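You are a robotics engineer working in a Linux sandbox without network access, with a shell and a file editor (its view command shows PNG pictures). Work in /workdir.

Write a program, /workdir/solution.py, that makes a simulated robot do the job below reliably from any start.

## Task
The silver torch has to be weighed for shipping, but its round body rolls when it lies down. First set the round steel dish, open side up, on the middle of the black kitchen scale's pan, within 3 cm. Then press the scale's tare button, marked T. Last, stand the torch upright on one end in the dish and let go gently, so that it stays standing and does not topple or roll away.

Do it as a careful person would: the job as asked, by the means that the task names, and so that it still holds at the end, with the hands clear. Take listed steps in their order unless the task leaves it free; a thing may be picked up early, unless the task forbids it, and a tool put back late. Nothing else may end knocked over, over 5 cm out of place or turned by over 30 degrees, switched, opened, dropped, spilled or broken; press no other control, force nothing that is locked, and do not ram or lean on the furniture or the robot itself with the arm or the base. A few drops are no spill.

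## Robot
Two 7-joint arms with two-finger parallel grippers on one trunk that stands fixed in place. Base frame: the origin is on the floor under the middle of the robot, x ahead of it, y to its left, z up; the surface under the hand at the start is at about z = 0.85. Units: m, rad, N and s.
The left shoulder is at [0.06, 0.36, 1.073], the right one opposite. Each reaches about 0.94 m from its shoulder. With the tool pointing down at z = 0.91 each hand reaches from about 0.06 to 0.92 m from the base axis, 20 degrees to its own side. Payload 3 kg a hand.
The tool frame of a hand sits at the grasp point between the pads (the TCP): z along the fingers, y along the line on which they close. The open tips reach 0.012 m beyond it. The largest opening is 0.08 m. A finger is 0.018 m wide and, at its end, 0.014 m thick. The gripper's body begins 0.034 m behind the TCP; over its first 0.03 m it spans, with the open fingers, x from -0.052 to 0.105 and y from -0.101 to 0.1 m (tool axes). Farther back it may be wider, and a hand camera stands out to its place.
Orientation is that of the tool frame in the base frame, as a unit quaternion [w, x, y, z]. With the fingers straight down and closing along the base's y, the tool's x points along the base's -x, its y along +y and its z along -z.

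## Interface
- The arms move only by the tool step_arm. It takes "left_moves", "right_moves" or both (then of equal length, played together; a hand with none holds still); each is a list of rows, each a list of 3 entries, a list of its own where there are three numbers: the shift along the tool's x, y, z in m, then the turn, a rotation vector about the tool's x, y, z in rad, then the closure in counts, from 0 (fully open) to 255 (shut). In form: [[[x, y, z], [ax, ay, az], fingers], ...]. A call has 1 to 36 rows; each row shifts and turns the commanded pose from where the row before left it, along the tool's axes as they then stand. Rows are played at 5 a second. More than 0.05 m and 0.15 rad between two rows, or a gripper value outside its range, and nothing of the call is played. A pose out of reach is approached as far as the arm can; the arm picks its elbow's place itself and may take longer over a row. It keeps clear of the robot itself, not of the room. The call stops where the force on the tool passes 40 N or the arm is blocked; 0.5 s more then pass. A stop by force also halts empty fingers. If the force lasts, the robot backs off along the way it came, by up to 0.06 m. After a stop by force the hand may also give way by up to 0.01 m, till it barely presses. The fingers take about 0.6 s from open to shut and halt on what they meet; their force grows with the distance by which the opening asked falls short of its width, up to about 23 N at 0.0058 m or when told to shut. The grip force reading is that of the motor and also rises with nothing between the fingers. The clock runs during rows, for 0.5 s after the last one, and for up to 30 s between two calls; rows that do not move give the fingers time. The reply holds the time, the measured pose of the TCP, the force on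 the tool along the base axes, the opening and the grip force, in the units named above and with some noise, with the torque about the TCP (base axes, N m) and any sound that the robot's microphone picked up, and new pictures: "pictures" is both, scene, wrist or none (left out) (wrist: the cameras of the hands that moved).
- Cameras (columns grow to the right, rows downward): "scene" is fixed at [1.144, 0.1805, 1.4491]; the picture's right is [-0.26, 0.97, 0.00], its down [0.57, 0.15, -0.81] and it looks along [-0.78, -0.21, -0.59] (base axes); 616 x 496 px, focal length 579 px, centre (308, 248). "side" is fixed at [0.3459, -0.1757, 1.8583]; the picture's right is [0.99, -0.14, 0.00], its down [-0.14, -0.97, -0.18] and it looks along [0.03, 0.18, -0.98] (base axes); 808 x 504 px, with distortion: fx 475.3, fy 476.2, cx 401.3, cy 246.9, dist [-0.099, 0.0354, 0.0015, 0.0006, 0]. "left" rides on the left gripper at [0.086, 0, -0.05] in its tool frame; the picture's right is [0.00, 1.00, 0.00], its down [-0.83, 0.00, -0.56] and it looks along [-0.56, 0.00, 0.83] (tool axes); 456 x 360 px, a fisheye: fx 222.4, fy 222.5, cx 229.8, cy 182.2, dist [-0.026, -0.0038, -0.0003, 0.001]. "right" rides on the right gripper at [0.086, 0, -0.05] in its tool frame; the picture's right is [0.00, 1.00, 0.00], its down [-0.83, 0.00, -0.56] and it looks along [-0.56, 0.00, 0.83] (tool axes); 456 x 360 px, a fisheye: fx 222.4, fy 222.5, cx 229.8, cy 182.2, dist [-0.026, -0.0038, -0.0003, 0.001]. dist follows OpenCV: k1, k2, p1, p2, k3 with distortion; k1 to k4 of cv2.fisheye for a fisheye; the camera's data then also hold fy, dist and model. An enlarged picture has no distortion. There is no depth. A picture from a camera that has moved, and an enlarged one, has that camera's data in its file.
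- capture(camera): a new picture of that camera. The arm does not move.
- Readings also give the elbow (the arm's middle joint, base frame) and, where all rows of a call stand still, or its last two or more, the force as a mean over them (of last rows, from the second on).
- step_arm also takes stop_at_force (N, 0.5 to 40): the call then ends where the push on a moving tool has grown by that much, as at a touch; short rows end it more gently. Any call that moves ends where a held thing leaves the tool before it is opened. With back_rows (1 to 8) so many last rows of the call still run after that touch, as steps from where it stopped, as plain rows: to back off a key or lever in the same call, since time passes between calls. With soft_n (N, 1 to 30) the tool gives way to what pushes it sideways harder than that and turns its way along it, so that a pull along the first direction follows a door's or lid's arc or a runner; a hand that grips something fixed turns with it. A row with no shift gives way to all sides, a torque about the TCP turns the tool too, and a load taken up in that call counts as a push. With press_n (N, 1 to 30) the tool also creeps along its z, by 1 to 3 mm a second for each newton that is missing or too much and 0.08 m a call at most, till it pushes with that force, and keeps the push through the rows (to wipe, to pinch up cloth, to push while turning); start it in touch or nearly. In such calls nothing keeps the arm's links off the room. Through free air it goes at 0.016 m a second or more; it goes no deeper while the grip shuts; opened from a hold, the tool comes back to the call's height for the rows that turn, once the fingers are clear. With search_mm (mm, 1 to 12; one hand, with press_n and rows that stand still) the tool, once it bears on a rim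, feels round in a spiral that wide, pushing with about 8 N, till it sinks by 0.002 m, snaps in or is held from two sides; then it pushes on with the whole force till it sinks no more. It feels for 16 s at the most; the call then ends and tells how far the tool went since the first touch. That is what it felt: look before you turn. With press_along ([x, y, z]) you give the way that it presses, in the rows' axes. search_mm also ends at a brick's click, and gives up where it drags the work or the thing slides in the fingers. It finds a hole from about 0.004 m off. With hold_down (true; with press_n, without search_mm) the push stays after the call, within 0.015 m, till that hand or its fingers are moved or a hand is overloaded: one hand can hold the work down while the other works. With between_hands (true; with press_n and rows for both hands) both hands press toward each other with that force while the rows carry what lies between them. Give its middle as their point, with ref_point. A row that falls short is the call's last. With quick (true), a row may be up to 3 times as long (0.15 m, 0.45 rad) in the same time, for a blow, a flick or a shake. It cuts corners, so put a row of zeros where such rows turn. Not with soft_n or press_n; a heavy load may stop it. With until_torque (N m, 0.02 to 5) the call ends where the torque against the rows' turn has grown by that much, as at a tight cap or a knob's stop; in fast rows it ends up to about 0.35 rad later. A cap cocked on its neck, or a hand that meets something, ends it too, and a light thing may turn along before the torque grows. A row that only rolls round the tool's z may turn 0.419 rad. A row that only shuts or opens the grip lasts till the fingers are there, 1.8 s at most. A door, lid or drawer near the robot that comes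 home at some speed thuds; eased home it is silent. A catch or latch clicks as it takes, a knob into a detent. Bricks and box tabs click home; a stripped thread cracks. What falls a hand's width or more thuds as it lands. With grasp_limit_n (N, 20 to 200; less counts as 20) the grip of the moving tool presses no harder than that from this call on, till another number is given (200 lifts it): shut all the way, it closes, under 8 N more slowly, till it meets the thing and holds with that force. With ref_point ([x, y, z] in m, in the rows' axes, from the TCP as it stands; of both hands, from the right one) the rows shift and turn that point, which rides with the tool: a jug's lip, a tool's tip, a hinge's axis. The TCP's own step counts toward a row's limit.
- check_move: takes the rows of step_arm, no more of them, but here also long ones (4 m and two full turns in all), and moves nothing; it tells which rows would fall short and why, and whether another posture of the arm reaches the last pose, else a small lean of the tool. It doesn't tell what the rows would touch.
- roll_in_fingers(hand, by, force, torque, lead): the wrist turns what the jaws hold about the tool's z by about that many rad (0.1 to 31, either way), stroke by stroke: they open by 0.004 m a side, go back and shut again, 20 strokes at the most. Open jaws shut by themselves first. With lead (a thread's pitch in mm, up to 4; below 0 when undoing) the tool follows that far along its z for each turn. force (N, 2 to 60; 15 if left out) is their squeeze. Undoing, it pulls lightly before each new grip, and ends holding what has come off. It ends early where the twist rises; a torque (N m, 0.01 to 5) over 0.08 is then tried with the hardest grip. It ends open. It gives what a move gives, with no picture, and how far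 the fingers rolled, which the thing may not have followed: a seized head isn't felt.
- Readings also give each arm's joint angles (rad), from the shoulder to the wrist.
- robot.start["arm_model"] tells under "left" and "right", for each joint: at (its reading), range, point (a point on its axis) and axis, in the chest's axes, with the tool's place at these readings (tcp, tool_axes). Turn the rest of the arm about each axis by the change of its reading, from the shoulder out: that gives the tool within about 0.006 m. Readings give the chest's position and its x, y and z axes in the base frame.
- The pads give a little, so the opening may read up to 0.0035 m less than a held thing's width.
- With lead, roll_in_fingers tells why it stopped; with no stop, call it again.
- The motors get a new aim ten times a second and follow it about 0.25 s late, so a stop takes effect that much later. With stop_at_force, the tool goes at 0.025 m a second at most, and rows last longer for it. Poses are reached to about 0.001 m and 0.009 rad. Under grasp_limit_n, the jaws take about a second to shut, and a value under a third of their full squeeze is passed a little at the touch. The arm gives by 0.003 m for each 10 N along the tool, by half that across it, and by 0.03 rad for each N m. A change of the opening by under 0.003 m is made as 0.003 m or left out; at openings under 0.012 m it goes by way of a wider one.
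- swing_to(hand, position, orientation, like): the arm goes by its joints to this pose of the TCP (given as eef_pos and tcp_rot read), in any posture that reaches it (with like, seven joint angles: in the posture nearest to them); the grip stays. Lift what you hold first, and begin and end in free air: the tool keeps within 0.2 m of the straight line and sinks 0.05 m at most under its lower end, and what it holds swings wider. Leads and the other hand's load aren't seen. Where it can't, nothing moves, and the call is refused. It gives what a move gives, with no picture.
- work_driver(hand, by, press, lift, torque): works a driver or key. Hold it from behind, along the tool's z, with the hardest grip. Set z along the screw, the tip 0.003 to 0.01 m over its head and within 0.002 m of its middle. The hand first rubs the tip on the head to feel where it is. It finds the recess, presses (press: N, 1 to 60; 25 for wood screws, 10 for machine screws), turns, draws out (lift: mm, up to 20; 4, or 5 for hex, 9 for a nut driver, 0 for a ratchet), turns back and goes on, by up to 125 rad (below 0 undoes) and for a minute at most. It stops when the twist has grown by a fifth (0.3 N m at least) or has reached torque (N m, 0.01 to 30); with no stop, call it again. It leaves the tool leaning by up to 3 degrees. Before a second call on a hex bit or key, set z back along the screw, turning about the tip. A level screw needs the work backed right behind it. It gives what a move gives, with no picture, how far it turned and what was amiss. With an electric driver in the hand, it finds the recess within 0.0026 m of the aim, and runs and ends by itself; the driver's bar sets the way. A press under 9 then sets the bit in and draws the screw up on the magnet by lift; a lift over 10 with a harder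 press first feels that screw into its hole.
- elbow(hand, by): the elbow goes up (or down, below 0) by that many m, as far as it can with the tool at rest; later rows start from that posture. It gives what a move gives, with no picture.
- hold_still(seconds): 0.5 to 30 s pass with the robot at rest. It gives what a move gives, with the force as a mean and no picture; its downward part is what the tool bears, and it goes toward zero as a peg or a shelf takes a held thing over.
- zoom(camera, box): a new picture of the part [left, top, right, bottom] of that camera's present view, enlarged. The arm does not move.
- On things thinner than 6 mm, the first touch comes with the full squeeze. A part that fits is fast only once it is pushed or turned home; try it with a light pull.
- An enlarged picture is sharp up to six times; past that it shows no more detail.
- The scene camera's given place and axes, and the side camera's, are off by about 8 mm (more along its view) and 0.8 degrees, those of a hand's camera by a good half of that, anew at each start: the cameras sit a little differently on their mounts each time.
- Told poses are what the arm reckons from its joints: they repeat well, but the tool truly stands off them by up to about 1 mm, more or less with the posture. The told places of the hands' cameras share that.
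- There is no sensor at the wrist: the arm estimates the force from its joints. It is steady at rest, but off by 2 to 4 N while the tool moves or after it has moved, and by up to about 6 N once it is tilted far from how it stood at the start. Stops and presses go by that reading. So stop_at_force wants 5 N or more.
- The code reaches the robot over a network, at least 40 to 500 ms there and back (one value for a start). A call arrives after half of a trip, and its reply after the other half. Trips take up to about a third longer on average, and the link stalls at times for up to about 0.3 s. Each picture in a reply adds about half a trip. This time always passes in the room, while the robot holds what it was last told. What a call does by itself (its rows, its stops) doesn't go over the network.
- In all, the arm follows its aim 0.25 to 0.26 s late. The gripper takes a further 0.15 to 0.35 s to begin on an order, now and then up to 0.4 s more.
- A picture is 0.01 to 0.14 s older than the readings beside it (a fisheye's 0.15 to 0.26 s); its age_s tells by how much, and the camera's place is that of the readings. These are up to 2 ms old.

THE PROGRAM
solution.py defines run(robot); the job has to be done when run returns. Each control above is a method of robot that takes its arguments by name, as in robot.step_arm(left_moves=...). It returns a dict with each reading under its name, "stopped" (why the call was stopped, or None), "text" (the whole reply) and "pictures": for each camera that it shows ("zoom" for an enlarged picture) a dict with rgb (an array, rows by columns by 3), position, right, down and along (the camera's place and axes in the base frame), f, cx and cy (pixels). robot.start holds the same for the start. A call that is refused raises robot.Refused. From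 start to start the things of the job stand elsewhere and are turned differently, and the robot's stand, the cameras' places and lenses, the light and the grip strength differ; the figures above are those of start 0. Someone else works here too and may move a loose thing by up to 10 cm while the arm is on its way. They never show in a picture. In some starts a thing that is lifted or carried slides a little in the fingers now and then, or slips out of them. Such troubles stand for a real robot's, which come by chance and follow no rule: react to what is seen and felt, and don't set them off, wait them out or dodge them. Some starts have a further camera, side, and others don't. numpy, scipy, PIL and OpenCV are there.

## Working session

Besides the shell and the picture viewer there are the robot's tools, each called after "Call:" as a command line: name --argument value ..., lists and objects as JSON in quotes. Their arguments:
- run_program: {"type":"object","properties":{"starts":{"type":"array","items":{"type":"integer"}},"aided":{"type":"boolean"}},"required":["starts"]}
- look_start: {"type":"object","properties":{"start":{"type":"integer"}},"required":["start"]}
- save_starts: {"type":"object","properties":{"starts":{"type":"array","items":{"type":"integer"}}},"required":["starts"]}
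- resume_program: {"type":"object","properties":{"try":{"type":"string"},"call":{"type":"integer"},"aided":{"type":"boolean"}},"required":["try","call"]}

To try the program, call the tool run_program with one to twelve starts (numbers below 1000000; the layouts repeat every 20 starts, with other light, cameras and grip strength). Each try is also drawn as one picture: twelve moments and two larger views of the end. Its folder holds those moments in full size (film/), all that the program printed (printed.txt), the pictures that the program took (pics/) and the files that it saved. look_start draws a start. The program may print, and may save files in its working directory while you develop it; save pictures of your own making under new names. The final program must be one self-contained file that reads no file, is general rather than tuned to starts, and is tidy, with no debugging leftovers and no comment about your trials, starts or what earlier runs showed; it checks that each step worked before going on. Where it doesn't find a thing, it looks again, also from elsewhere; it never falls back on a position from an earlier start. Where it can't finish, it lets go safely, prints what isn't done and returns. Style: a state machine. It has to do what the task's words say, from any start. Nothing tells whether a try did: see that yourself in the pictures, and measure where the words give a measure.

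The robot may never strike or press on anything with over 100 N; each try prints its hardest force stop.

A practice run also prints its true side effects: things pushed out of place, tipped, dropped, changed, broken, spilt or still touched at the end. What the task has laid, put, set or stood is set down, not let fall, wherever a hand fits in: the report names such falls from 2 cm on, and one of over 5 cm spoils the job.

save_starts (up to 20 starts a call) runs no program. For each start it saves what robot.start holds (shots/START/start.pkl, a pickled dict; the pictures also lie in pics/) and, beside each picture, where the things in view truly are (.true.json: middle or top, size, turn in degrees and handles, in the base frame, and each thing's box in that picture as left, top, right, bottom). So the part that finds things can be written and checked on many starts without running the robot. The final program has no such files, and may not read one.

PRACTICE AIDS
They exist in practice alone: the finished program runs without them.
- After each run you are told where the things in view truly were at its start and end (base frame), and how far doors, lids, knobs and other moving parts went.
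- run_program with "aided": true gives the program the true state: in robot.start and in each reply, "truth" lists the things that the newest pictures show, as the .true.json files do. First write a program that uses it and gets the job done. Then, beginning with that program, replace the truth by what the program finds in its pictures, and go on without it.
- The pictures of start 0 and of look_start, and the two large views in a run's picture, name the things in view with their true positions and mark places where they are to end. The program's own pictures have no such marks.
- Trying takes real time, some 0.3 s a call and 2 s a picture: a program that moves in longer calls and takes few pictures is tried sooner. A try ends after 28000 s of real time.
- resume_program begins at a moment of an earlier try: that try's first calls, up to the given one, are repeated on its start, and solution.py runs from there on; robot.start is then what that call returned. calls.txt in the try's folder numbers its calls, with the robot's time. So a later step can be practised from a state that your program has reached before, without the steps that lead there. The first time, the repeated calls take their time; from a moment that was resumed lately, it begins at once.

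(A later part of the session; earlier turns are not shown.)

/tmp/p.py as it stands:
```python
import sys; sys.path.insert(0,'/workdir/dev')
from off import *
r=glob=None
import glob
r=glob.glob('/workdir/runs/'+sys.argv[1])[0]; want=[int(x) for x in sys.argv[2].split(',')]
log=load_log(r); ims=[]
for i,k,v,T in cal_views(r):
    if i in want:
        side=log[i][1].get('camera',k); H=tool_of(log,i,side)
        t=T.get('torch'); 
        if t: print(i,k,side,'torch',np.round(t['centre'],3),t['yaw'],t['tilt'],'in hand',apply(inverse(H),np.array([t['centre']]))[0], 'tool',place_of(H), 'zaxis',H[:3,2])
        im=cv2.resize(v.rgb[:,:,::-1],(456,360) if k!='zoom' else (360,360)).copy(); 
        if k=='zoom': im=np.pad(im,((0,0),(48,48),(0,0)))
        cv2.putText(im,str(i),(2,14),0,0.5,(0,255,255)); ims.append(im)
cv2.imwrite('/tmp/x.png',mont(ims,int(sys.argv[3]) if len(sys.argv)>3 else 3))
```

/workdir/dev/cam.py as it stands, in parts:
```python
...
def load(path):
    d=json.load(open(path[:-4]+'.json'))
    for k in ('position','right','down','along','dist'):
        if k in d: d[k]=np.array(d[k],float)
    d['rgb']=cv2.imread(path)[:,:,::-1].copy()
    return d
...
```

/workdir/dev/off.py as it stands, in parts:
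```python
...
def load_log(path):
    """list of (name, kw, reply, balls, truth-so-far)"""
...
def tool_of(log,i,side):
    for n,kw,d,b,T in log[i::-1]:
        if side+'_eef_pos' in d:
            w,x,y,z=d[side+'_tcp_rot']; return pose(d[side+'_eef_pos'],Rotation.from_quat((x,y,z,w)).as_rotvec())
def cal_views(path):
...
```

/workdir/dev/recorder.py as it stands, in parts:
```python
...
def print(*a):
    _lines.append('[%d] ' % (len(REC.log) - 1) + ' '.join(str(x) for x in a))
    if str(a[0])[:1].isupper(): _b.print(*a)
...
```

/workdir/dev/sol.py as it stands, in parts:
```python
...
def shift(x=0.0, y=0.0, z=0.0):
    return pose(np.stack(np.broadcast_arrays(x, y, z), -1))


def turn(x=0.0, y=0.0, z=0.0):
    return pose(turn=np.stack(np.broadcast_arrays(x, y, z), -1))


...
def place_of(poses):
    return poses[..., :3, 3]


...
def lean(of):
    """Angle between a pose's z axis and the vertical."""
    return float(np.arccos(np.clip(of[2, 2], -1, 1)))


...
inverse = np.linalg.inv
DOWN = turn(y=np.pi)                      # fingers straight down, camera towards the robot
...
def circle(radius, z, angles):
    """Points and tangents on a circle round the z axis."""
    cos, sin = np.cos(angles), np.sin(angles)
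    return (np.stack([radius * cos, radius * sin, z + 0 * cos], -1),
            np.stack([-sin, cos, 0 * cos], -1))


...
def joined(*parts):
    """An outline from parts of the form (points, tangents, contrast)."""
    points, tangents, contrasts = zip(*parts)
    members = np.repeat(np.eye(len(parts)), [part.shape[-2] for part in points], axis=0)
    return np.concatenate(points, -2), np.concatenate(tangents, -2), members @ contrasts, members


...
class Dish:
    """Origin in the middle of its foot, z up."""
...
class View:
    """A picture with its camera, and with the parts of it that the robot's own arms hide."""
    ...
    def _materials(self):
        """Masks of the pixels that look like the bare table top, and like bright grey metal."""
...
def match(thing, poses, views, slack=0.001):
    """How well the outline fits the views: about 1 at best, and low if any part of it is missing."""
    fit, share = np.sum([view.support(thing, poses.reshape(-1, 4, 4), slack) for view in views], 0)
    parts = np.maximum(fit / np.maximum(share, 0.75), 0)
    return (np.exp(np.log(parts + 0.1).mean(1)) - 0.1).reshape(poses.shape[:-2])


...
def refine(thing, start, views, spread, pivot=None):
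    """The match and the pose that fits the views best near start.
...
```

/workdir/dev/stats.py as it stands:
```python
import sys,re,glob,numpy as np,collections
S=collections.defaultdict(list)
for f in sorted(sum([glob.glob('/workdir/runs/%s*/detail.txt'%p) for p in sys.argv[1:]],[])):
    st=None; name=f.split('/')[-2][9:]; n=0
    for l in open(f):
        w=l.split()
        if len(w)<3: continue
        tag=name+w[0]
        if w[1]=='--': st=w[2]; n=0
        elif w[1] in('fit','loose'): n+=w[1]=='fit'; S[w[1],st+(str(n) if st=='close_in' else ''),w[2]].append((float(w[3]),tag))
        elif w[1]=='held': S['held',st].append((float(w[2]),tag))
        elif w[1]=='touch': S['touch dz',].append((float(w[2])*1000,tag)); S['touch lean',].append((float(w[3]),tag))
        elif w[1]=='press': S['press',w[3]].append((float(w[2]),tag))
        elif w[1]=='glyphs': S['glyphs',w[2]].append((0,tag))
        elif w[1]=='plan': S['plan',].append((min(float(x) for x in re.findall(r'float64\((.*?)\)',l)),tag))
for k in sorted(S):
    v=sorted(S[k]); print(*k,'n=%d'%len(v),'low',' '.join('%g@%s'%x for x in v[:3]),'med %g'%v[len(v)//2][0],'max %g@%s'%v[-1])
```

Call:
run_program --starts '[60,62,63,64,67,68,69,70]' --aided true

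```text
start 60: the program ran to its end; ended at 152 s after 94 calls; force stops 0; side effects: none; picture: runs/016_start60/film.png
truly, at the start (base frame, m): steel parts dish middle [0.385, 0.198, 0.871], turned 73.0 degrees; kitchen scale pan top [0.678, 0.181, 0.868], turned -87.0 degrees; kitchen scale tare button middle [0.577, 0.12, 0.869], slid to -0.0 (shut 0.0, open 0.002); torch middle [0.412, -0.292, 0.872], turned 64.0 degrees; parts dish top [0.385, 0.198, 0.864], turned 73.0 degrees; lid middle [0.59, -0.41, 1.06], turned -70.0 degrees; ink pad middle [0.64, -0.09, 0.858], turned -94.0 degrees; pencil middle [0.823, -0.067, 0.927], turned -90.0 degrees; index card middle [0.58, -0.27, 0.851], turned -85.0 degrees; pencil middle [0.837, -0.067, 0.927], turned -90.0 degrees; water bottle middle [0.59, -0.41, 0.956], turned -70.0 degrees; pen pot middle [0.83, -0.05, 0.899], turned -90.0 degrees; rubber stamp middle [0.58, 0.01, 0.889], turned -82.0 degrees; pen middle [0.64, 0.32, 0.855], turned -10.0 degrees; leaflet tray middle [0.85, -0.3, 0.882], turned -92.0 degrees; price list booklet middle [0.87, -0.305, 0.856], turned -94.0 degrees
truly, at the end (base frame, m): steel parts dish middle [0.68, 0.189, 0.889], turned 53.0 degrees; kitchen scale pan top [0.678, 0.181, 0.868], turned -87.0 degrees; kitchen scale tare button middle [0.577, 0.12, 0.869], slid to -0.0 (shut 0.0, open 0.002); torch middle [0.672, 0.195, 0.964], turned -4.0 degrees; parts dish top [0.68, 0.189, 0.882], turned 53.0 degrees; lid middle [0.59, -0.41, 1.06], turned -70.0 degrees; water bottle middle [0.59, -0.41, 0.956], turned -70.0 degrees; index card middle [0.58, -0.27, 0.851], turned -85.0 degrees; pen middle [0.64, 0.32, 0.855], turned -10.0 degrees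; kitchen scale middle [0.66, 0.18, 0.859], turned -87.0 degrees; ink pad middle [0.64, -0.09, 0.858], turned -94.0 degrees; rubber stamp middle [0.58, 0.01, 0.889], turned -82.0 degrees
truly, parts that move: kitchen scale tare button slides from 0 (shut) to 2 (open) mm: -0 at the start, -0 to 1.5 on the way, -0 at the end; right cupboard left door turns from 0 (shut) to 100 (open) degrees: 0 at the start, 0 to 0 on the way, 0 at the end; grey laptop backslash key slides from 0 (shut) to 2 (open) mm: -0 at the start, -0 to -0 on the way, -0 at the end; grey laptop enter key slides from 0 (shut) to 2 (open) mm: -0 at the start, -0 to -0 on the way, -0 at the end; grey laptop backspace key slides from 0 (shut) to 2 (open) mm: -0 at the start, -0 to -0 on the way, -0 at the end; grey laptop right key slides from 0 (shut) to 2 (open) mm: -0 at the start, -0 to -0 on the way, -0 at the end; grey laptop end key slides from 0 (shut) to 2 (open) mm: -0 at the start, -0 to -0 on the way, -0 at the end; grey laptop pgdn key slides from 0 (shut) to 2 (open) mm: -0 at the start, -0 to -0 on the way, -0 at the end
Done: the dish is on the pan, the scale is tared and the torch stands in the dish.

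start 62: the program ran to its end; ended at 272 s after 167 calls; force stops 0; side effects: none; picture: runs/016_start62/film.png
truly, at the start (base frame, m): steel parts dish middle [0.442, 0.217, 0.871], turned 60.0 degrees; kitchen scale pan top [0.728, 0.131, 0.868], turned -87.0 degrees; kitchen scale tare button middle [0.627, 0.07, 0.869], slid to -0.0 (shut 0.0, open 0.002); torch middle [0.461, -0.023, 0.872], turned 176.0 degrees; parts dish top [0.442, 0.217, 0.864], turned 60.0 degrees; rubber stamp middle [0.63, -0.04, 0.889], turned -82.0 degrees; ink pad middle [0.69, -0.14, 0.858], turned -94.0 degrees; lid middle [0.64, -0.46, 1.06], turned -70.0 degrees; demo flyer middle [0.485, 0.52, 0.85], its own corners [[0.401, 0.423, 0.85], [0.548, 0.408, 0.85], [0.57, 0.617, 0.85], [0.423, 0.632, 0.85]], 100% lying open; pencil middle [0.873, -0.117, 0.927], turned -90.0 degrees; index card middle [0.63, -0.32, 0.851], turned -85.0 degrees; pen middle [0.69, 0.27, 0.855], turned -10.0 degrees; pencil middle [0.887, -0.117, 0.927], turned -90.0 degrees; pen pot middle [0.88, -0.1, 0.899], turned -90.0 degrees; water bottle middle [0.64, -0.46, 0.956], turned -70.0 degrees; grey laptop right key middle [0.725, 0.423, 0.873], slid to -0.0 (shut 0.0, open 0.002)
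truly, at the end (base frame, m): steel parts dish middle [0.732, 0.124, 0.889], turned 15.0 degrees; kitchen scale pan top [0.729, 0.131, 0.868], turned -87.0 degrees; kitchen scale tare button middle [0.628, 0.071, 0.869], slid to -0.0 (shut 0.0, open 0.002); torch middle [0.737, 0.121, 0.964], turned -136.0 degrees; parts dish top [0.732, 0.124, 0.882], turned 15.0 degrees; lid middle [0.64, -0.46, 1.06], turned -70.0 degrees; rubber stamp middle [0.63, -0.04, 0.889], turned -82.0 degrees; ink pad middle [0.69, -0.14, 0.858], turned -94.0 degrees; kitchen scale middle [0.711, 0.13, 0.859], turned -87.0 degrees; index card middle [0.63, -0.32, 0.851], turned -85.0 degrees; pen middle [0.69, 0.27, 0.855], turned -10.0 degrees; water bottle middle [0.64, -0.46, 0.956], turned -70.0 degrees; pencil middle [0.873, -0.117, 0.927], turned -90.0 degrees
truly, parts that move: kitchen scale tare button slides from 0 (shut) to 2 (open) mm: -0 at the start, -0 to 1.5 on the way, -0 at the end; grey laptop right key slides from 0 (shut) to 2 (open) mm: -0 at the start, -0 to -0 on the way, -0 at the end; grey laptop down key slides from 0 (shut) to 2 (open) mm: -0 at the start, -0 to -0 on the way, -0 at the end; grey laptop end key slides from 0 (shut) to 2 (open) mm: -0 at the start, -0 to -0 on the way, -0 at the end; grey laptop up key slides from 0 (shut) to 2 (open) mm: -0 at the start, -0 to -0 on the way, -0 at the end; grey laptop pgdn key slides from 0 (shut) to 2 (open) mm: -0 at the start, -0 to -0 on the way, -0 at the end; right cupboard left door turns from 0 (shut) to 100 (open) degrees: 0 at the start, 0 to 0 on the way, 0 at the end
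Setback in close_in: the torch was not found
Setback in carry: the load has slipped out of the fingers
Setback in carry: the load has slipped out of the fingers
Done: the dish is on the pan, the scale is tared and the torch stands in the dish.

start 63: the program ran to its end; ended at 250 s after 142 calls; force stops 0; side effects: none; picture: runs/016_start63/film.png
truly, at the start (base frame, m): steel parts dish middle [0.4, 0.069, 0.871], turned -140.0 degrees; kitchen scale pan top [0.678, 0.131, 0.868], turned -87.0 degrees; kitchen scale tare button middle [0.577, 0.07, 0.869], slid to -0.0 (shut 0.0, open 0.002); torch middle [0.445, -0.109, 0.872], turned 173.0 degrees; parts dish top [0.4, 0.069, 0.864], turned -140.0 degrees; lid middle [0.59, -0.46, 1.06], turned -70.0 degrees; ink pad middle [0.64, -0.14, 0.858], turned -94.0 degrees; index card middle [0.58, -0.32, 0.851], turned -85.0 degrees; water bottle middle [0.59, -0.46, 0.956], turned -70.0 degrees; pencil middle [0.823, -0.117, 0.927], turned -90.0 degrees; pencil middle [0.837, -0.117, 0.927], turned -90.0 degrees; pen middle [0.64, 0.27, 0.855], turned -10.0 degrees; rubber stamp middle [0.58, -0.04, 0.889], turned -82.0 degrees; pen pot middle [0.83, -0.1, 0.899], turned -90.0 degrees; grey laptop right key middle [0.675, 0.423, 0.873], slid to -0.0 (shut 0.0, open 0.002); leaflet tray middle [0.85, -0.35, 0.882], turned -92.0 degrees
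truly, at the end (base frame, m): steel parts dish middle [0.676, 0.125, 0.889], turned -104.0 degrees; kitchen scale pan top [0.678, 0.131, 0.868], turned -87.0 degrees; kitchen scale tare button middle [0.577, 0.07, 0.869], slid to -0.0 (shut 0.0, open 0.002); torch middle [0.663, 0.127, 0.964], turned -9.0 degrees; parts dish top [0.676, 0.125, 0.882], turned -104.0 degrees; lid middle [0.59, -0.46, 1.06], turned -70.0 degrees; water bottle middle [0.59, -0.46, 0.956], turned -70.0 degrees; index card middle [0.58, -0.32, 0.851], turned -85.0 degrees; pen middle [0.64, 0.27, 0.855], turned -10.0 degrees; ink pad middle [0.64, -0.14, 0.858], turned -94.0 degrees; rubber stamp middle [0.58, -0.04, 0.889], turned -82.0 degrees; demo flyer middle [0.435, 0.52, 0.85], its own corners [[0.351, 0.423, 0.85], [0.498, 0.408, 0.85], [0.52, 0.617, 0.85], [0.373, 0.632, 0.85]], 100% lying open; kitchen scale middle [0.66, 0.13, 0.859], turned -87.0 degrees
truly, parts that move: kitchen scale tare button slides from 0 (shut) to 2 (open) mm: -0 at the start, -0 to 1.5 on the way, -0 at the end; grey laptop right key slides from 0 (shut) to 2 (open) mm: -0 at the start, -0 to -0 on the way, -0 at the end; grey laptop down key slides from 0 (shut) to 2 (open) mm: -0 at the start, -0 to -0 on the way, -0 at the end; grey laptop shift key slides from 0 (shut) to 2 (open) mm: -0 at the start, -0 to -0 on the way, -0 at the end; grey laptop enter key slides from 0 (shut) to 2 (open) mm: -0 at the start, -0 to -0 on the way, -0 at the end; grey laptop backslash key slides from 0 (shut) to 2 (open) mm: -0 at the start, -0 to -0 on the way, -0 at the end; grey laptop backspace key slides from 0 (shut) to 2 (open) mm: -0 at the start, -0 to -0 on the way, -0 at the end; right cupboard left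 door turns from 0 (shut) to 100 (open) degrees: 0 at the start, 0 to 0 on the way, 0 at the end
Setback in carry: the load has slipped out of the fingers
Done: the dish is on the pan, the scale is tared and the torch stands in the dish.

start 64: the program ran to its end; ended at 156 s after 105 calls; force stops 0; side effects: none; picture: runs/016_start64/film.png
truly, at the start (base frame, m): steel parts dish middle [0.457, 0.1, 0.871], turned -131.0 degrees; kitchen scale pan top [0.728, 0.181, 0.868], turned -87.0 degrees; kitchen scale tare button middle [0.627, 0.12, 0.869], slid to -0.0 (shut 0.0, open 0.002); torch middle [0.483, -0.161, 0.872], turned -2.0 degrees; parts dish top [0.457, 0.1, 0.864], turned -131.0 degrees; lid middle [0.64, -0.41, 1.06], turned -70.0 degrees; ink pad middle [0.69, -0.09, 0.858], turned -94.0 degrees; rubber stamp middle [0.63, 0.01, 0.889], turned -82.0 degrees; pencil middle [0.873, -0.067, 0.927], turned -90.0 degrees; index card middle [0.63, -0.27, 0.851], turned -85.0 degrees; pencil middle [0.887, -0.067, 0.927], turned -90.0 degrees; water bottle middle [0.64, -0.41, 0.956], turned -70.0 degrees; pen pot middle [0.88, -0.05, 0.899], turned -90.0 degrees; pen middle [0.69, 0.32, 0.855], turned -10.0 degrees; kitchen scale middle [0.71, 0.18, 0.859], turned -87.0 degrees; leaflet tray middle [0.9, -0.3, 0.882], turned -92.0 degrees
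truly, at the end (base frame, m): steel parts dish middle [0.729, 0.184, 0.889], turned -104.0 degrees; kitchen scale pan top [0.728, 0.181, 0.868], turned -87.0 degrees; kitchen scale tare button middle [0.627, 0.12, 0.869], slid to -0.0 (shut 0.0, open 0.002); torch middle [0.718, 0.189, 0.964], turned -6.0 degrees; parts dish top [0.729, 0.184, 0.882], turned -104.0 degrees; lid middle [0.64, -0.41, 1.06], turned -70.0 degrees; water bottle middle [0.64, -0.41, 0.956], turned -70.0 degrees; index card middle [0.63, -0.27, 0.851], turned -85.0 degrees; pen middle [0.69, 0.32, 0.855], turned -10.0 degrees; rubber stamp middle [0.63, 0.01, 0.889], turned -82.0 degrees; kitchen scale middle [0.71, 0.18, 0.859], turned -87.0 degrees; ink pad middle [0.69, -0.09, 0.858], turned -94.0 degrees
truly, parts that move: kitchen scale tare button slides from 0 (shut) to 2 (open) mm: -0 at the start, -0 to 1.4 on the way, -0 at the end; grey laptop right key slides from 0 (shut) to 2 (open) mm: -0 at the start, -0 to -0 on the way, -0 at the end; grey laptop down key slides from 0 (shut) to 2 (open) mm: -0 at the start, -0 to -0 on the way, -0 at the end; grey laptop end key slides from 0 (shut) to 2 (open) mm: -0 at the start, -0 to -0 on the way, -0 at the end; grey laptop up key slides from 0 (shut) to 2 (open) mm: -0 at the start, -0 to -0 on the way, -0 at the end; grey laptop pgdn key slides from 0 (shut) to 2 (open) mm: -0 at the start, -0 to -0 on the way, -0 at the end; grey laptop pgup key slides from 0 (shut) to 2 (open) mm: -0 at the start, -0 to -0 on the way, -0 at the end; grey laptop home key slides from 0 (shut) to 2 (open) mm: -0 at the start, -0 to -0 on the way, -0 at the end
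The dish is not where it was seen before.
The dish is not where it was seen before.
Done: the dish is on the pan, the scale is tared and the torch stands in the dish.

start 67: the program ran to its end; ended at 186 s after 114 calls; force stops 0; side effects: none; picture: runs/016_start67/film.png
truly, at the start (base frame, m): steel parts dish middle [0.359, 0.132, 0.871], turned 89.0 degrees; kitchen scale pan top [0.628, 0.131, 0.868], turned -87.0 degrees; kitchen scale tare button middle [0.527, 0.071, 0.869], slid to -0.0 (shut 0.0, open 0.002); torch middle [0.342, -0.072, 0.872], turned -79.0 degrees; parts dish top [0.359, 0.132, 0.864], turned 89.0 degrees; pencil middle [0.773, -0.117, 0.927], turned -90.0 degrees; pencil middle [0.787, -0.117, 0.927], turned -90.0 degrees; ink pad middle [0.59, -0.14, 0.858], turned -94.0 degrees; rubber stamp middle [0.53, -0.04, 0.889], turned -82.0 degrees; pen pot middle [0.78, -0.1, 0.899], turned -90.0 degrees; pen middle [0.59, 0.27, 0.855], turned -10.0 degrees; grey laptop right key middle [0.625, 0.423, 0.873], slid to -0.0 (shut 0.0, open 0.002); index card middle [0.53, -0.32, 0.851], turned -85.0 degrees; grey laptop down key middle [0.625, 0.441, 0.873], slid to -0.0 (shut 0.0, open 0.002); grey laptop end key middle [0.642, 0.423, 0.873], slid to -0.0 (shut 0.0, open 0.002); kitchen scale middle [0.61, 0.13, 0.859], turned -87.0 degrees
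truly, at the end (base frame, m): steel parts dish middle [0.629, 0.134, 0.889], turned 76.0 degrees; kitchen scale pan top [0.628, 0.131, 0.868], turned -87.0 degrees; kitchen scale tare button middle [0.527, 0.071, 0.869], slid to -0.0 (shut 0.0, open 0.002); torch middle [0.626, 0.124, 0.964], turned 82.0 degrees; parts dish top [0.629, 0.134, 0.882], turned 76.0 degrees; lid middle [0.54, -0.46, 1.06], turned -70.0 degrees; water bottle middle [0.54, -0.46, 0.956], turned -70.0 degrees; index card middle [0.53, -0.32, 0.851], turned -85.0 degrees; pen middle [0.59, 0.27, 0.855], turned -10.0 degrees; ink pad middle [0.59, -0.14, 0.858], turned -94.0 degrees; rubber stamp middle [0.53, -0.04, 0.889], turned -82.0 degrees; kitchen scale middle [0.61, 0.13, 0.859], turned -87.0 degrees; grey laptop right key middle [0.625, 0.423, 0.873], slid to -0.0 (shut 0.0, open 0.002); grey laptop down key middle [0.625, 0.441, 0.873], slid to -0.0 (shut 0.0, open 0.002); demo flyer middle [0.385, 0.52, 0.85], its own corners [[0.3, 0.423, 0.85], [0.448, 0.408, 0.85], [0.47, 0.617, 0.85], [0.322, 0.632, 0.85]], 100% lying open; grey laptop end key middle [0.642, 0.423, 0.873], slid to -0.0 (shut 0.0, open 0.002)
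truly, parts that move: kitchen scale tare button slides from 0 (shut) to 2 (open) mm: -0 at the start, -0 to 1.4 on the way, -0 at the end; grey laptop right key slides from 0 (shut) to 2 (open) mm: -0 at the start, -0 to -0 on the way, -0 at the end; grey laptop down key slides from 0 (shut) to 2 (open) mm: -0 at the start, -0 to -0 on the way, -0 at the end; grey laptop end key slides from 0 (shut) to 2 (open) mm: -0 at the start, -0 to -0 on the way, -0 at the end; grey laptop up key slides from 0 (shut) to 2 (open) mm: -0 at the start, -0 to -0 on the way, -0 at the end; grey laptop left key slides from 0 (shut) to 2 (open) mm: -0 at the start, -0 to -0 on the way, -0 at the end; grey laptop space key slides from 0 (shut) to 2 (open) mm: -0 at the start, -0 to -0 on the way, -0 at the end; grey laptop slash key slides from 0 (shut) to 2 (open) mm: -0 at the start, -0 to -0 on the way, -0 at the end
Done: the dish is on the pan, the scale is tared and the torch stands in the dish.

start 68: the program ran to its end; ended at 137 s after 90 calls; force stops 0; side effects: none; picture: runs/016_start68/film.png
truly, at the start (base frame, m): steel parts dish middle [0.485, 0.277, 0.871], turned 96.0 degrees; kitchen scale pan top [0.728, 0.131, 0.868], turned -87.0 degrees; kitchen scale tare button middle [0.627, 0.07, 0.869], slid to -0.0 (shut 0.0, open 0.002); torch middle [0.464, 0.007, 0.872], turned -160.0 degrees; parts dish top [0.485, 0.277, 0.864], turned 96.0 degrees; rubber stamp middle [0.63, -0.04, 0.889], turned -82.0 degrees; demo flyer middle [0.485, 0.52, 0.85], its own corners [[0.401, 0.423, 0.85], [0.548, 0.408, 0.85], [0.57, 0.617, 0.85], [0.423, 0.632, 0.85]], 100% lying open; ink pad middle [0.69, -0.14, 0.858], turned -94.0 degrees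; pencil middle [0.873, -0.117, 0.927], turned -90.0 degrees; grey laptop up key middle [0.724, 0.459, 0.873], slid to -0.0 (shut 0.0, open 0.002); grey laptop down key middle [0.725, 0.441, 0.873], slid to -0.0 (shut 0.0, open 0.002); grey laptop left key middle [0.724, 0.476, 0.873], slid to -0.0 (shut 0.0, open 0.002); grey laptop right key middle [0.725, 0.423, 0.873], slid to -0.0 (shut 0.0, open 0.002); grey laptop ctrl key middle [0.724, 0.494, 0.873], slid to -0.0 (shut 0.0, open 0.002); pencil middle [0.887, -0.117, 0.927], turned -90.0 degrees; grey laptop alt key middle [0.724, 0.512, 0.873], slid to -0.0 (shut 0.0, open 0.002)
truly, at the end (base frame, m): steel parts dish middle [0.727, 0.135, 0.889], turned 116.0 degrees; kitchen scale pan top [0.728, 0.131, 0.868], turned -87.0 degrees; kitchen scale tare button middle [0.627, 0.07, 0.869], slid to -0.0 (shut 0.0, open 0.002); torch middle [0.722, 0.136, 0.964], turned -25.0 degrees; parts dish top [0.727, 0.135, 0.882], turned 116.0 degrees; lid middle [0.64, -0.46, 1.06], turned -70.0 degrees; water bottle middle [0.64, -0.46, 0.956], turned -70.0 degrees; index card middle [0.63, -0.32, 0.851], turned -85.0 degrees; pen middle [0.69, 0.27, 0.855], turned -10.0 degrees; rubber stamp middle [0.63, -0.04, 0.889], turned -82.0 degrees; demo flyer middle [0.485, 0.52, 0.85], its own corners [[0.401, 0.423, 0.85], [0.548, 0.408, 0.85], [0.57, 0.617, 0.85], [0.423, 0.632, 0.85]], 100% lying open; ink pad middle [0.69, -0.14, 0.858], turned -94.0 degrees
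truly, parts that move: kitchen scale tare button slides from 0 (shut) to 2 (open) mm: -0 at the start, -0 to 1.5 on the way, -0 at the end; grey laptop up key slides from 0 (shut) to 2 (open) mm: -0 at the start, -0 to -0 on the way, -0 at the end; grey laptop down key slides from 0 (shut) to 2 (open) mm: -0 at the start, -0 to -0 on the way, -0 at the end; grey laptop left key slides from 0 (shut) to 2 (open) mm: -0 at the start, -0 to -0 on the way, -0 at the end; grey laptop right key slides from 0 (shut) to 2 (open) mm: -0 at the start, -0 to -0 on the way, -0 at the end; grey laptop ctrl key slides from 0 (shut) to 2 (open) mm: -0 at the start, -0 to -0 on the way, -0 at the end; grey laptop alt key slides from 0 (shut) to 2 (open) mm: -0 at the start, -0 to -0 on the way, -0 at the end; grey laptop end key slides from 0 (shut) to 2 (open) mm: -0 at the start, -0 to -0 on the way, -0 at the end
Done: the dish is on the pan, the scale is tared and the torch stands in the dish.

start 69: the program ran to its end; ended at 172 s after 105 calls; force stops 0; side effects: none; picture: runs/016_start69/film.png
truly, at the start (base frame, m): steel parts dish middle [0.411, 0.05, 0.871], turned -173.0 degrees; kitchen scale pan top [0.678, 0.131, 0.868], turned -87.0 degrees; kitchen scale tare button middle [0.577, 0.07, 0.869], slid to -0.0 (shut 0.0, open 0.002); torch middle [0.407, -0.14, 0.872], turned 46.0 degrees; parts dish top [0.411, 0.05, 0.864], turned -173.0 degrees; lid middle [0.59, -0.46, 1.06], turned -70.0 degrees; water bottle middle [0.59, -0.46, 0.956], turned -70.0 degrees; index card middle [0.58, -0.32, 0.851], turned -85.0 degrees; ink pad middle [0.64, -0.14, 0.858], turned -94.0 degrees; pen middle [0.64, 0.27, 0.855], turned -10.0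 degrees; rubber stamp middle [0.58, -0.04, 0.889], turned -82.0 degrees; kitchen scale middle [0.66, 0.13, 0.859], turned -87.0 degrees; pencil middle [0.823, -0.117, 0.927], turned -90.0 degrees; pencil middle [0.837, -0.117, 0.927], turned -90.0 degrees; grey laptop right key middle [0.675, 0.423, 0.873], slid to -0.0 (shut 0.0, open 0.002); pen pot middle [0.83, -0.1, 0.899], turned -90.0 degrees
truly, at the end (base frame, m): steel parts dish middle [0.682, 0.127, 0.889], turned -123.0 degrees; kitchen scale pan top [0.678, 0.131, 0.868], turned -87.0 degrees; kitchen scale tare button middle [0.577, 0.07, 0.869], slid to -0.0 (shut 0.0, open 0.002); torch middle [0.682, 0.127, 0.964], turned -23.0 degrees; parts dish top [0.682, 0.127, 0.882], turned -123.0 degrees; lid middle [0.59, -0.46, 1.06], turned -70.0 degrees; water bottle middle [0.59, -0.46, 0.956], turned -70.0 degrees; index card middle [0.58, -0.32, 0.851], turned -85.0 degrees; pen middle [0.64, 0.27, 0.855], turned -10.0 degrees; ink pad middle [0.64, -0.14, 0.858], turned -94.0 degrees; rubber stamp middle [0.58, -0.04, 0.889], turned -82.0 degrees; demo flyer middle [0.435, 0.52, 0.85], its own corners [[0.351, 0.423, 0.85], [0.498, 0.408, 0.85], [0.52, 0.617, 0.85], [0.373, 0.632, 0.85]], 100% lying open; kitchen scale middle [0.66, 0.13, 0.859], turned -87.0 degrees; grey laptop right key middle [0.675, 0.423, 0.873], slid to -0.0 (shut 0.0, open 0.002); grey laptop down key middle [0.675, 0.441, 0.873], slid to -0.0 (shut 0.0, open 0.002)
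truly, parts that move: kitchen scale tare button slides from 0 (shut) to 2 (open) mm: -0 at the start, -0 to 1.5 on the way, -0 at the end; grey laptop right key slides from 0 (shut) to 2 (open) mm: -0 at the start, -0 to -0 on the way, -0 at the end; grey laptop down key slides from 0 (shut) to 2 (open) mm: -0 at the start, -0 to -0 on the way, -0 at the end; grey laptop end key slides from 0 (shut) to 2 (open) mm: -0 at the start, -0 to -0 on the way, -0 at the end; grey laptop pgdn key slides from 0 (shut) to 2 (open) mm: -0 at the start, -0 to -0 on the way, -0 at the end; grey laptop up key slides from 0 (shut) to 2 (open) mm: -0 at the start, -0 to -0 on the way, -0 at the end; right cupboard left door turns from 0 (shut) to 100 (open) degrees: 0 at the start, 0 to 0 on the way, 0 at the end; grey laptop backslash key slides from 0 (shut) to 2 (open) mm: -0 at the start, -0 to -0 on the way, -0 at the end
The dish is not where it was seen before.
The dish is not where it was seen before.
Done: the dish is on the pan, the scale is tared and the torch stands in the dish.

start 70: the program ran to its end; ended at 181 s after 118 calls; force stops 0; side effects: none; picture: runs/016_start70/film.png
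truly, at the start (base frame, m): steel parts dish middle [0.404, 0.145, 0.871], turned -14.0 degrees; kitchen scale pan top [0.678, 0.131, 0.868], turned -87.0 degrees; kitchen scale tare button middle [0.577, 0.07, 0.869], slid to -0.0 (shut 0.0, open 0.002); torch middle [0.403, -0.147, 0.872], turned 168.0 degrees; parts dish top [0.404, 0.145, 0.864], turned -14.0 degrees; pencil middle [0.823, -0.117, 0.927], turned -90.0 degrees; pencil middle [0.837, -0.117, 0.927], turned -90.0 degrees; pen middle [0.64, 0.27, 0.855], turned -10.0 degrees; rubber stamp middle [0.58, -0.04, 0.889], turned -82.0 degrees; grey laptop right key middle [0.675, 0.423, 0.873], slid to -0.0 (shut 0.0, open 0.002); ink pad middle [0.64, -0.14, 0.858], turned -94.0 degrees; grey laptop down key middle [0.675, 0.441, 0.873], slid to -0.0 (shut 0.0, open 0.002); grey laptop end key middle [0.693, 0.423, 0.873], slid to -0.0 (shut 0.0, open 0.002); pen pot middle [0.83, -0.1, 0.899], turned -90.0 degrees; grey laptop up key middle [0.674, 0.459, 0.873], slid to -0.0 (shut 0.0, open 0.002); grey laptop pgdn key middle [0.71, 0.423, 0.873], slid to -0.0 (shut 0.0, open 0.002)
truly, at the end (base frame, m): steel parts dish middle [0.678, 0.131, 0.889], turned -8.0 degrees; kitchen scale pan top [0.678, 0.131, 0.868], turned -87.0 degrees; kitchen scale tare button middle [0.577, 0.07, 0.869], slid to -0.0 (shut 0.0, open 0.002); torch middle [0.666, 0.134, 0.964], turned -23.0 degrees; parts dish top [0.678, 0.131, 0.882], turned -8.0 degrees; lid middle [0.59, -0.46, 1.06], turned -70.0 degrees; water bottle middle [0.59, -0.46, 0.956], turned -70.0 degrees; index card middle [0.58, -0.32, 0.851], turned -85.0 degrees; pen middle [0.64, 0.27, 0.855], turned -10.0 degrees; ink pad middle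 [0.64, -0.14, 0.858], turned -94.0 degrees; rubber stamp middle [0.58, -0.04, 0.889], turned -82.0 degrees; demo flyer middle [0.435, 0.52, 0.85], its own corners [[0.351, 0.423, 0.85], [0.498, 0.408, 0.85], [0.52, 0.617, 0.85], [0.373, 0.632, 0.85]], 100% lying open; kitchen scale middle [0.66, 0.13, 0.859], turned -87.0 degrees
truly, parts that move: kitchen scale tare button slides from 0 (shut) to 2 (open) mm: -0 at the start, -0 to 1.6 on the way, -0 at the end; grey laptop right key slides from 0 (shut) to 2 (open) mm: -0 at the start, -0 to -0 on the way, -0 at the end; grey laptop down key slides from 0 (shut) to 2 (open) mm: -0 at the start, -0 to -0 on the way, -0 at the end; grey laptop end key slides from 0 (shut) to 2 (open) mm: -0 at the start, -0 to -0 on the way, -0 at the end; grey laptop up key slides from 0 (shut) to 2 (open) mm: -0 at the start, -0 to -0 on the way, -0 at the end; grey laptop pgdn key slides from 0 (shut) to 2 (open) mm: -0 at the start, -0 to -0 on the way, -0 at the end; right cupboard left door turns from 0 (shut) to 100 (open) degrees: 0 at the start, 0 to 0 on the way, 0 at the end; grey laptop shift key slides from 0 (shut) to 2 (open) mm: -0 at the start, -0 to -0 on the way, -0 at the end
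Setback in carry: the load has slipped out of the fingers
Done: the dish is on the pan, the scale is tared and the torch stands in the dish.
```

```bash
cd /workdir; python dev/stats.py 016 | cut -c1-130 | grep -v loose; grep -H " gap " runs/016*/detail.txt | sed 's/runs.016_start//; s/.detail.txt//' | awk '{printf "%s %s; ",$1,$3}'; echo; for s in 64 69; do grep -B4 "not where" runs/016_start$s/detail.txt | grep -e track -e where | cut -c1-100; done
```

```text
fit close_in1 dish n=13 low 0.53@69[30] 0.56@69[24] 0.63@63[15] med 0.72 max 0.82@67[21]
fit close_in1 scale n=8 low 0.69@67[56] 0.71@70[68] 0.72@63[44] med 0.73 max 0.81@60[45]
fit close_in1 torch n=13 low 0.4@60[67] 0.5@67[84] 0.51@69[81] med 0.6 max 0.65@63[90]
fit close_in2 dish n=11 low 0.57@69[33] 0.61@60[19] 0.61@64[33] med 0.7 max 0.91@67[24]
fit close_in2 scale n=8 low 0.52@70[71] 0.53@63[47] 0.53@68[47] med 0.56 max 0.67@69[62]
fit close_in2 torch n=13 low 0.12@62[70] 0.37@60[70] 0.49@67[87] med 0.55 max 0.7@63[93]
fit close_in3 torch n=2 low 0.11@62[71] 0.46@60[71] med 0.46 max 0.46@60[71]
fit survey dish n=38 low 0.56@69[103] 0.63@67[106] 0.64@62[165] med 0.76 max 0.9@62[7]
fit survey scale n=38 low 0.62@63[36] 0.62@63[82] 0.63@63[108] med 0.7 max 0.87@60[8]
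fit survey torch n=68 low 0.08@62[112] 0.13@62[84] 0.16@67[13] med 0.51 max 0.76@64[8]
glyphs 2 n=22 low 0@60[11] 0@60[62] 0@62[114] med 0 max 0@70[85]
glyphs 4 n=16 low 0@60[40] 0@60[94] 0@62[167] med 0 max 0@70[63]
held align n=21 low 0.24@70[48] 0.58@68[24] 0.59@62[23] med 0.82 max 0.93@63[127]
held carry n=16 low 0.24@70[46] 0.52@62[21] 0.56@68[22] med 0.73 max 0.94@64[88]
held set_down n=16 low 0.62@68[26] 0.65@60[27] 0.65@70[50] med 0.84 max 0.96@64[92]
plan n=34 low 4.6@60[40] 4.6@63[39] 4.6@67[51] med 26.6 max 60.4@63[61]
press True n=8 low 0.8809@64[64] 0.8811@63[49] 0.8814@60[50] med 0.8814 max 0.8823@62[50]
touch dz n=17 low -0.6@68[26] 0.2@67[32] 0.6@64[41] med 1.9 max 5@64[92]
touch lean n=17 low -0@63[98] 0.002@67[95] 0.003@69[92] med 0.006 max 0.028@62[27]
60:[62] 0.0051; 62:[62] 0.0063; 62:[89] -0.0045; 62:[114] 0.0058; 62:[138] 0.0058; 63:[61] -0.0049; 63:[85] -0.0181; 63:[111] 0.0011; 64:[76] 0.0064; 67:[79] 0.005; 68:[61] 0.0059; 69:[76] 0.0053; 70:[85] 0.0061; 
[14] track [0.8, 0.79] [array([0.454, 0.102, 0.85 ]), array([0.454, 0.101, 0.85 ])]
[17] track [0.66, 0.4] [array([0.462, 0.084, 0.85 ]), array([0.461, 0.088, 0.85 ])]
[17] The dish is not where it was seen before.
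[24] track [0.72, 0.09] [array([0.501, 0.023, 0.85 ]), array([0.465, 0.068, 0.85 ])]
[24] The dish is not where it was seen before.
[14] track [0.66, 0.65] [array([0.41, 0.05, 0.85]), array([0.411, 0.05 , 0.85 ])]
[17] track [0.61, 0.73] [array([0.406, 0.035, 0.85 ]), array([0.406, 0.035, 0.85 ])]
[17] The dish is not where it was seen before.
[24] track [0.56, 0.1] [array([ 0.396, -0.003,  0.85 ]), array([0.392, 0.026, 0.85 ])]
[24] The dish is not where it was seen before.
```

```bash
cd /workdir; grep -e held -e touch -e Setb runs/016_start70/detail.txt | head; python /tmp/p.py 016_start70 46,48,50 3 >/dev/null
```

```text
[21] Setback in carry: the load has slipped out of the fingers
[46] held 0.24 0.33 [0.0076 0.0537 0.0524] [ 0.03 -0.06 -0.04]
[48] held 0.24 0.33 [-0.0003  0.0487  0.0429] [ 0.04  0.1  -0.03]
[50] held 0.65 0.61 [-0.0021  0.0548  0.0521] [ 0.    0.   -0.05]
[50] touch 0.0014 0.007
[97] held 0.72 0.49 [-0.0194 -0.0007  0.003 ] [ 0.    0.   -0.02]
[99] held 0.9 0.68 [-0.0145 -0.0003  0.0039] [-0.    0.06 -0.02]
[101] held 0.86 0.71 [-0.0166 -0.0013  0.0031] [-0.   -0.05  0.03]
[103] held 0.88 0.89 [-0.0152 -0.0002  0.0036] [-0.    0.03 -0.02]
[105] held 0.86 0.85 [-0.0167 -0.004   0.0033] [-0.    0.02  0.03]
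```

View /tmp/x.png

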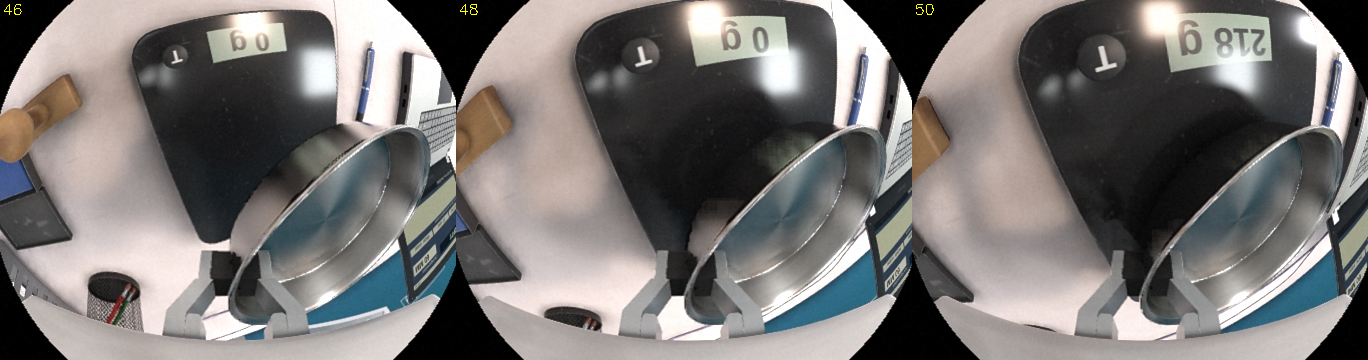

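```bash
cd /workdir/dev; cat > /tmp/hd.py <<'E'
import sys; sys.path.insert(0,'/workdir/dev')
from off import *
import glob,os
if not os.path.exists('/tmp/HD.pkl'):
    out=[]
    for r in sorted(glob.glob('/workdir/runs/01[01456]*')):
        log=load_log(r)
        for i,k,v,T in cal_views(r):
            if k not in('left','right') or i==0: continue
            w=[d[k+'_width'] for n,kw,d,b,_ in log[:i+1] if k+'_width' in d][-1]
            if not 0.001<w<0.012: continue
            cam=dict(v.camera); cam['png']=cv2.imencode('.png',cam.pop('rgb'))[1]
            out.append((r[-11:-8]+r[-2:],i,cam,v.eye,v.axes,v.free_range.astype(np.float16),tool_of(log,i,k),T['steel parts dish']))
    pickle.dump(out,open('/tmp/HD.pkl','wb'))
class A(Dish): METAL=None
class B(Dish):
    METAL=None; EDGES=joined((*circle(Dish.RIM, Dish.HEIGHT, Dish.ROUND), 0), (*circle(Dish.FLOOR_RADIUS, Dish.FLOOR, Dish.ROUND), 0))
R=[]
for n,i,cam,eye,axes,free,H,t in pickle.load(open('/tmp/HD.pkl','rb')):
    cam=dict(cam); cam['rgb']=cv2.imdecode(cam.pop('png'),1)
    v=View(cam,np.zeros((0,4))); v.eye,v.axes,v.free_range=eye,axes,free.astype(np.float32); v.bare,v.metal=v._materials()[:2]
    gs=[shift(y=0.066,z=0.031)@turn(x=-Dish.WALL_SLOPE)@DOWN@turn(z=np.pi*f) for f in(0,1)]
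    grip=min(gs,key=lambda g:np.linalg.norm(place_of(H@inverse(g))-t['centre'])); row=[]
    for shape in(Dish,A,B):
        tools=H@shape.SLIPS; tool=tools[match(shape,tools@inverse(grip),[v],0.0015).argmax()]
        s,seen=refine(shape,tool@inverse(grip),[v],shape.PLAY,tool)
        row+=[s,1000*np.linalg.norm(place_of(seen@shift(z=0.021))-t['centre']),abs(np.degrees(lean(seen))-t['tilt'])]
    R.append(row)
    if min(row[::3])<0.45 or max(row[1::3])>8: print(n,i,np.round(row,2),t['tilt'])
R=np.array(R); print(len(R)); print(np.percentile(R,[0,5,50,95,100],axis=0))
E
python /tmp/hd.py
```

```text
01044 34 [0.56 2.19 0.59 0.42 2.67 1.13 0.58 6.08 1.02] 3
01161 20 [0.43 3.06 0.33 0.43 3.06 0.33 0.59 4.61 0.31] 3
01662 21 [ 0.53 19.78  9.09  0.59 22.    8.4   0.54 15.56  8.03] 5
01662 23 [ 0.4  30.75 22.43  0.4  27.57 22.89  0.79 18.65 10.14] 1
01662 25 [ 0.51 13.58 11.3   0.59 33.32 12.25  0.15 21.4   0.41] 1
01662 27 [ 0.78  3.45  0.11  0.72  4.43  0.1   0.58 16.02 12.65] 1
01668 24 [0.33 1.94 0.06 0.49 4.16 0.45 0.57 4.01 0.65] 1
95
[[ 0.331  0.395  0.007  0.399  0.095  0.004  0.154  0.361  0.005]
 [ 0.484  1.183  0.127  0.48   1.246  0.053  0.576  1.351  0.035]
 [ 0.619  3.063  0.478  0.631  3.325  0.478  0.773  3.34   0.478]
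 [ 0.795  5.096  1.35   0.792  5.136  1.317  0.919  6.016  1.347]
 [ 0.851 30.748 22.432  0.843 33.319 22.89   0.957 21.403 12.652]]
```

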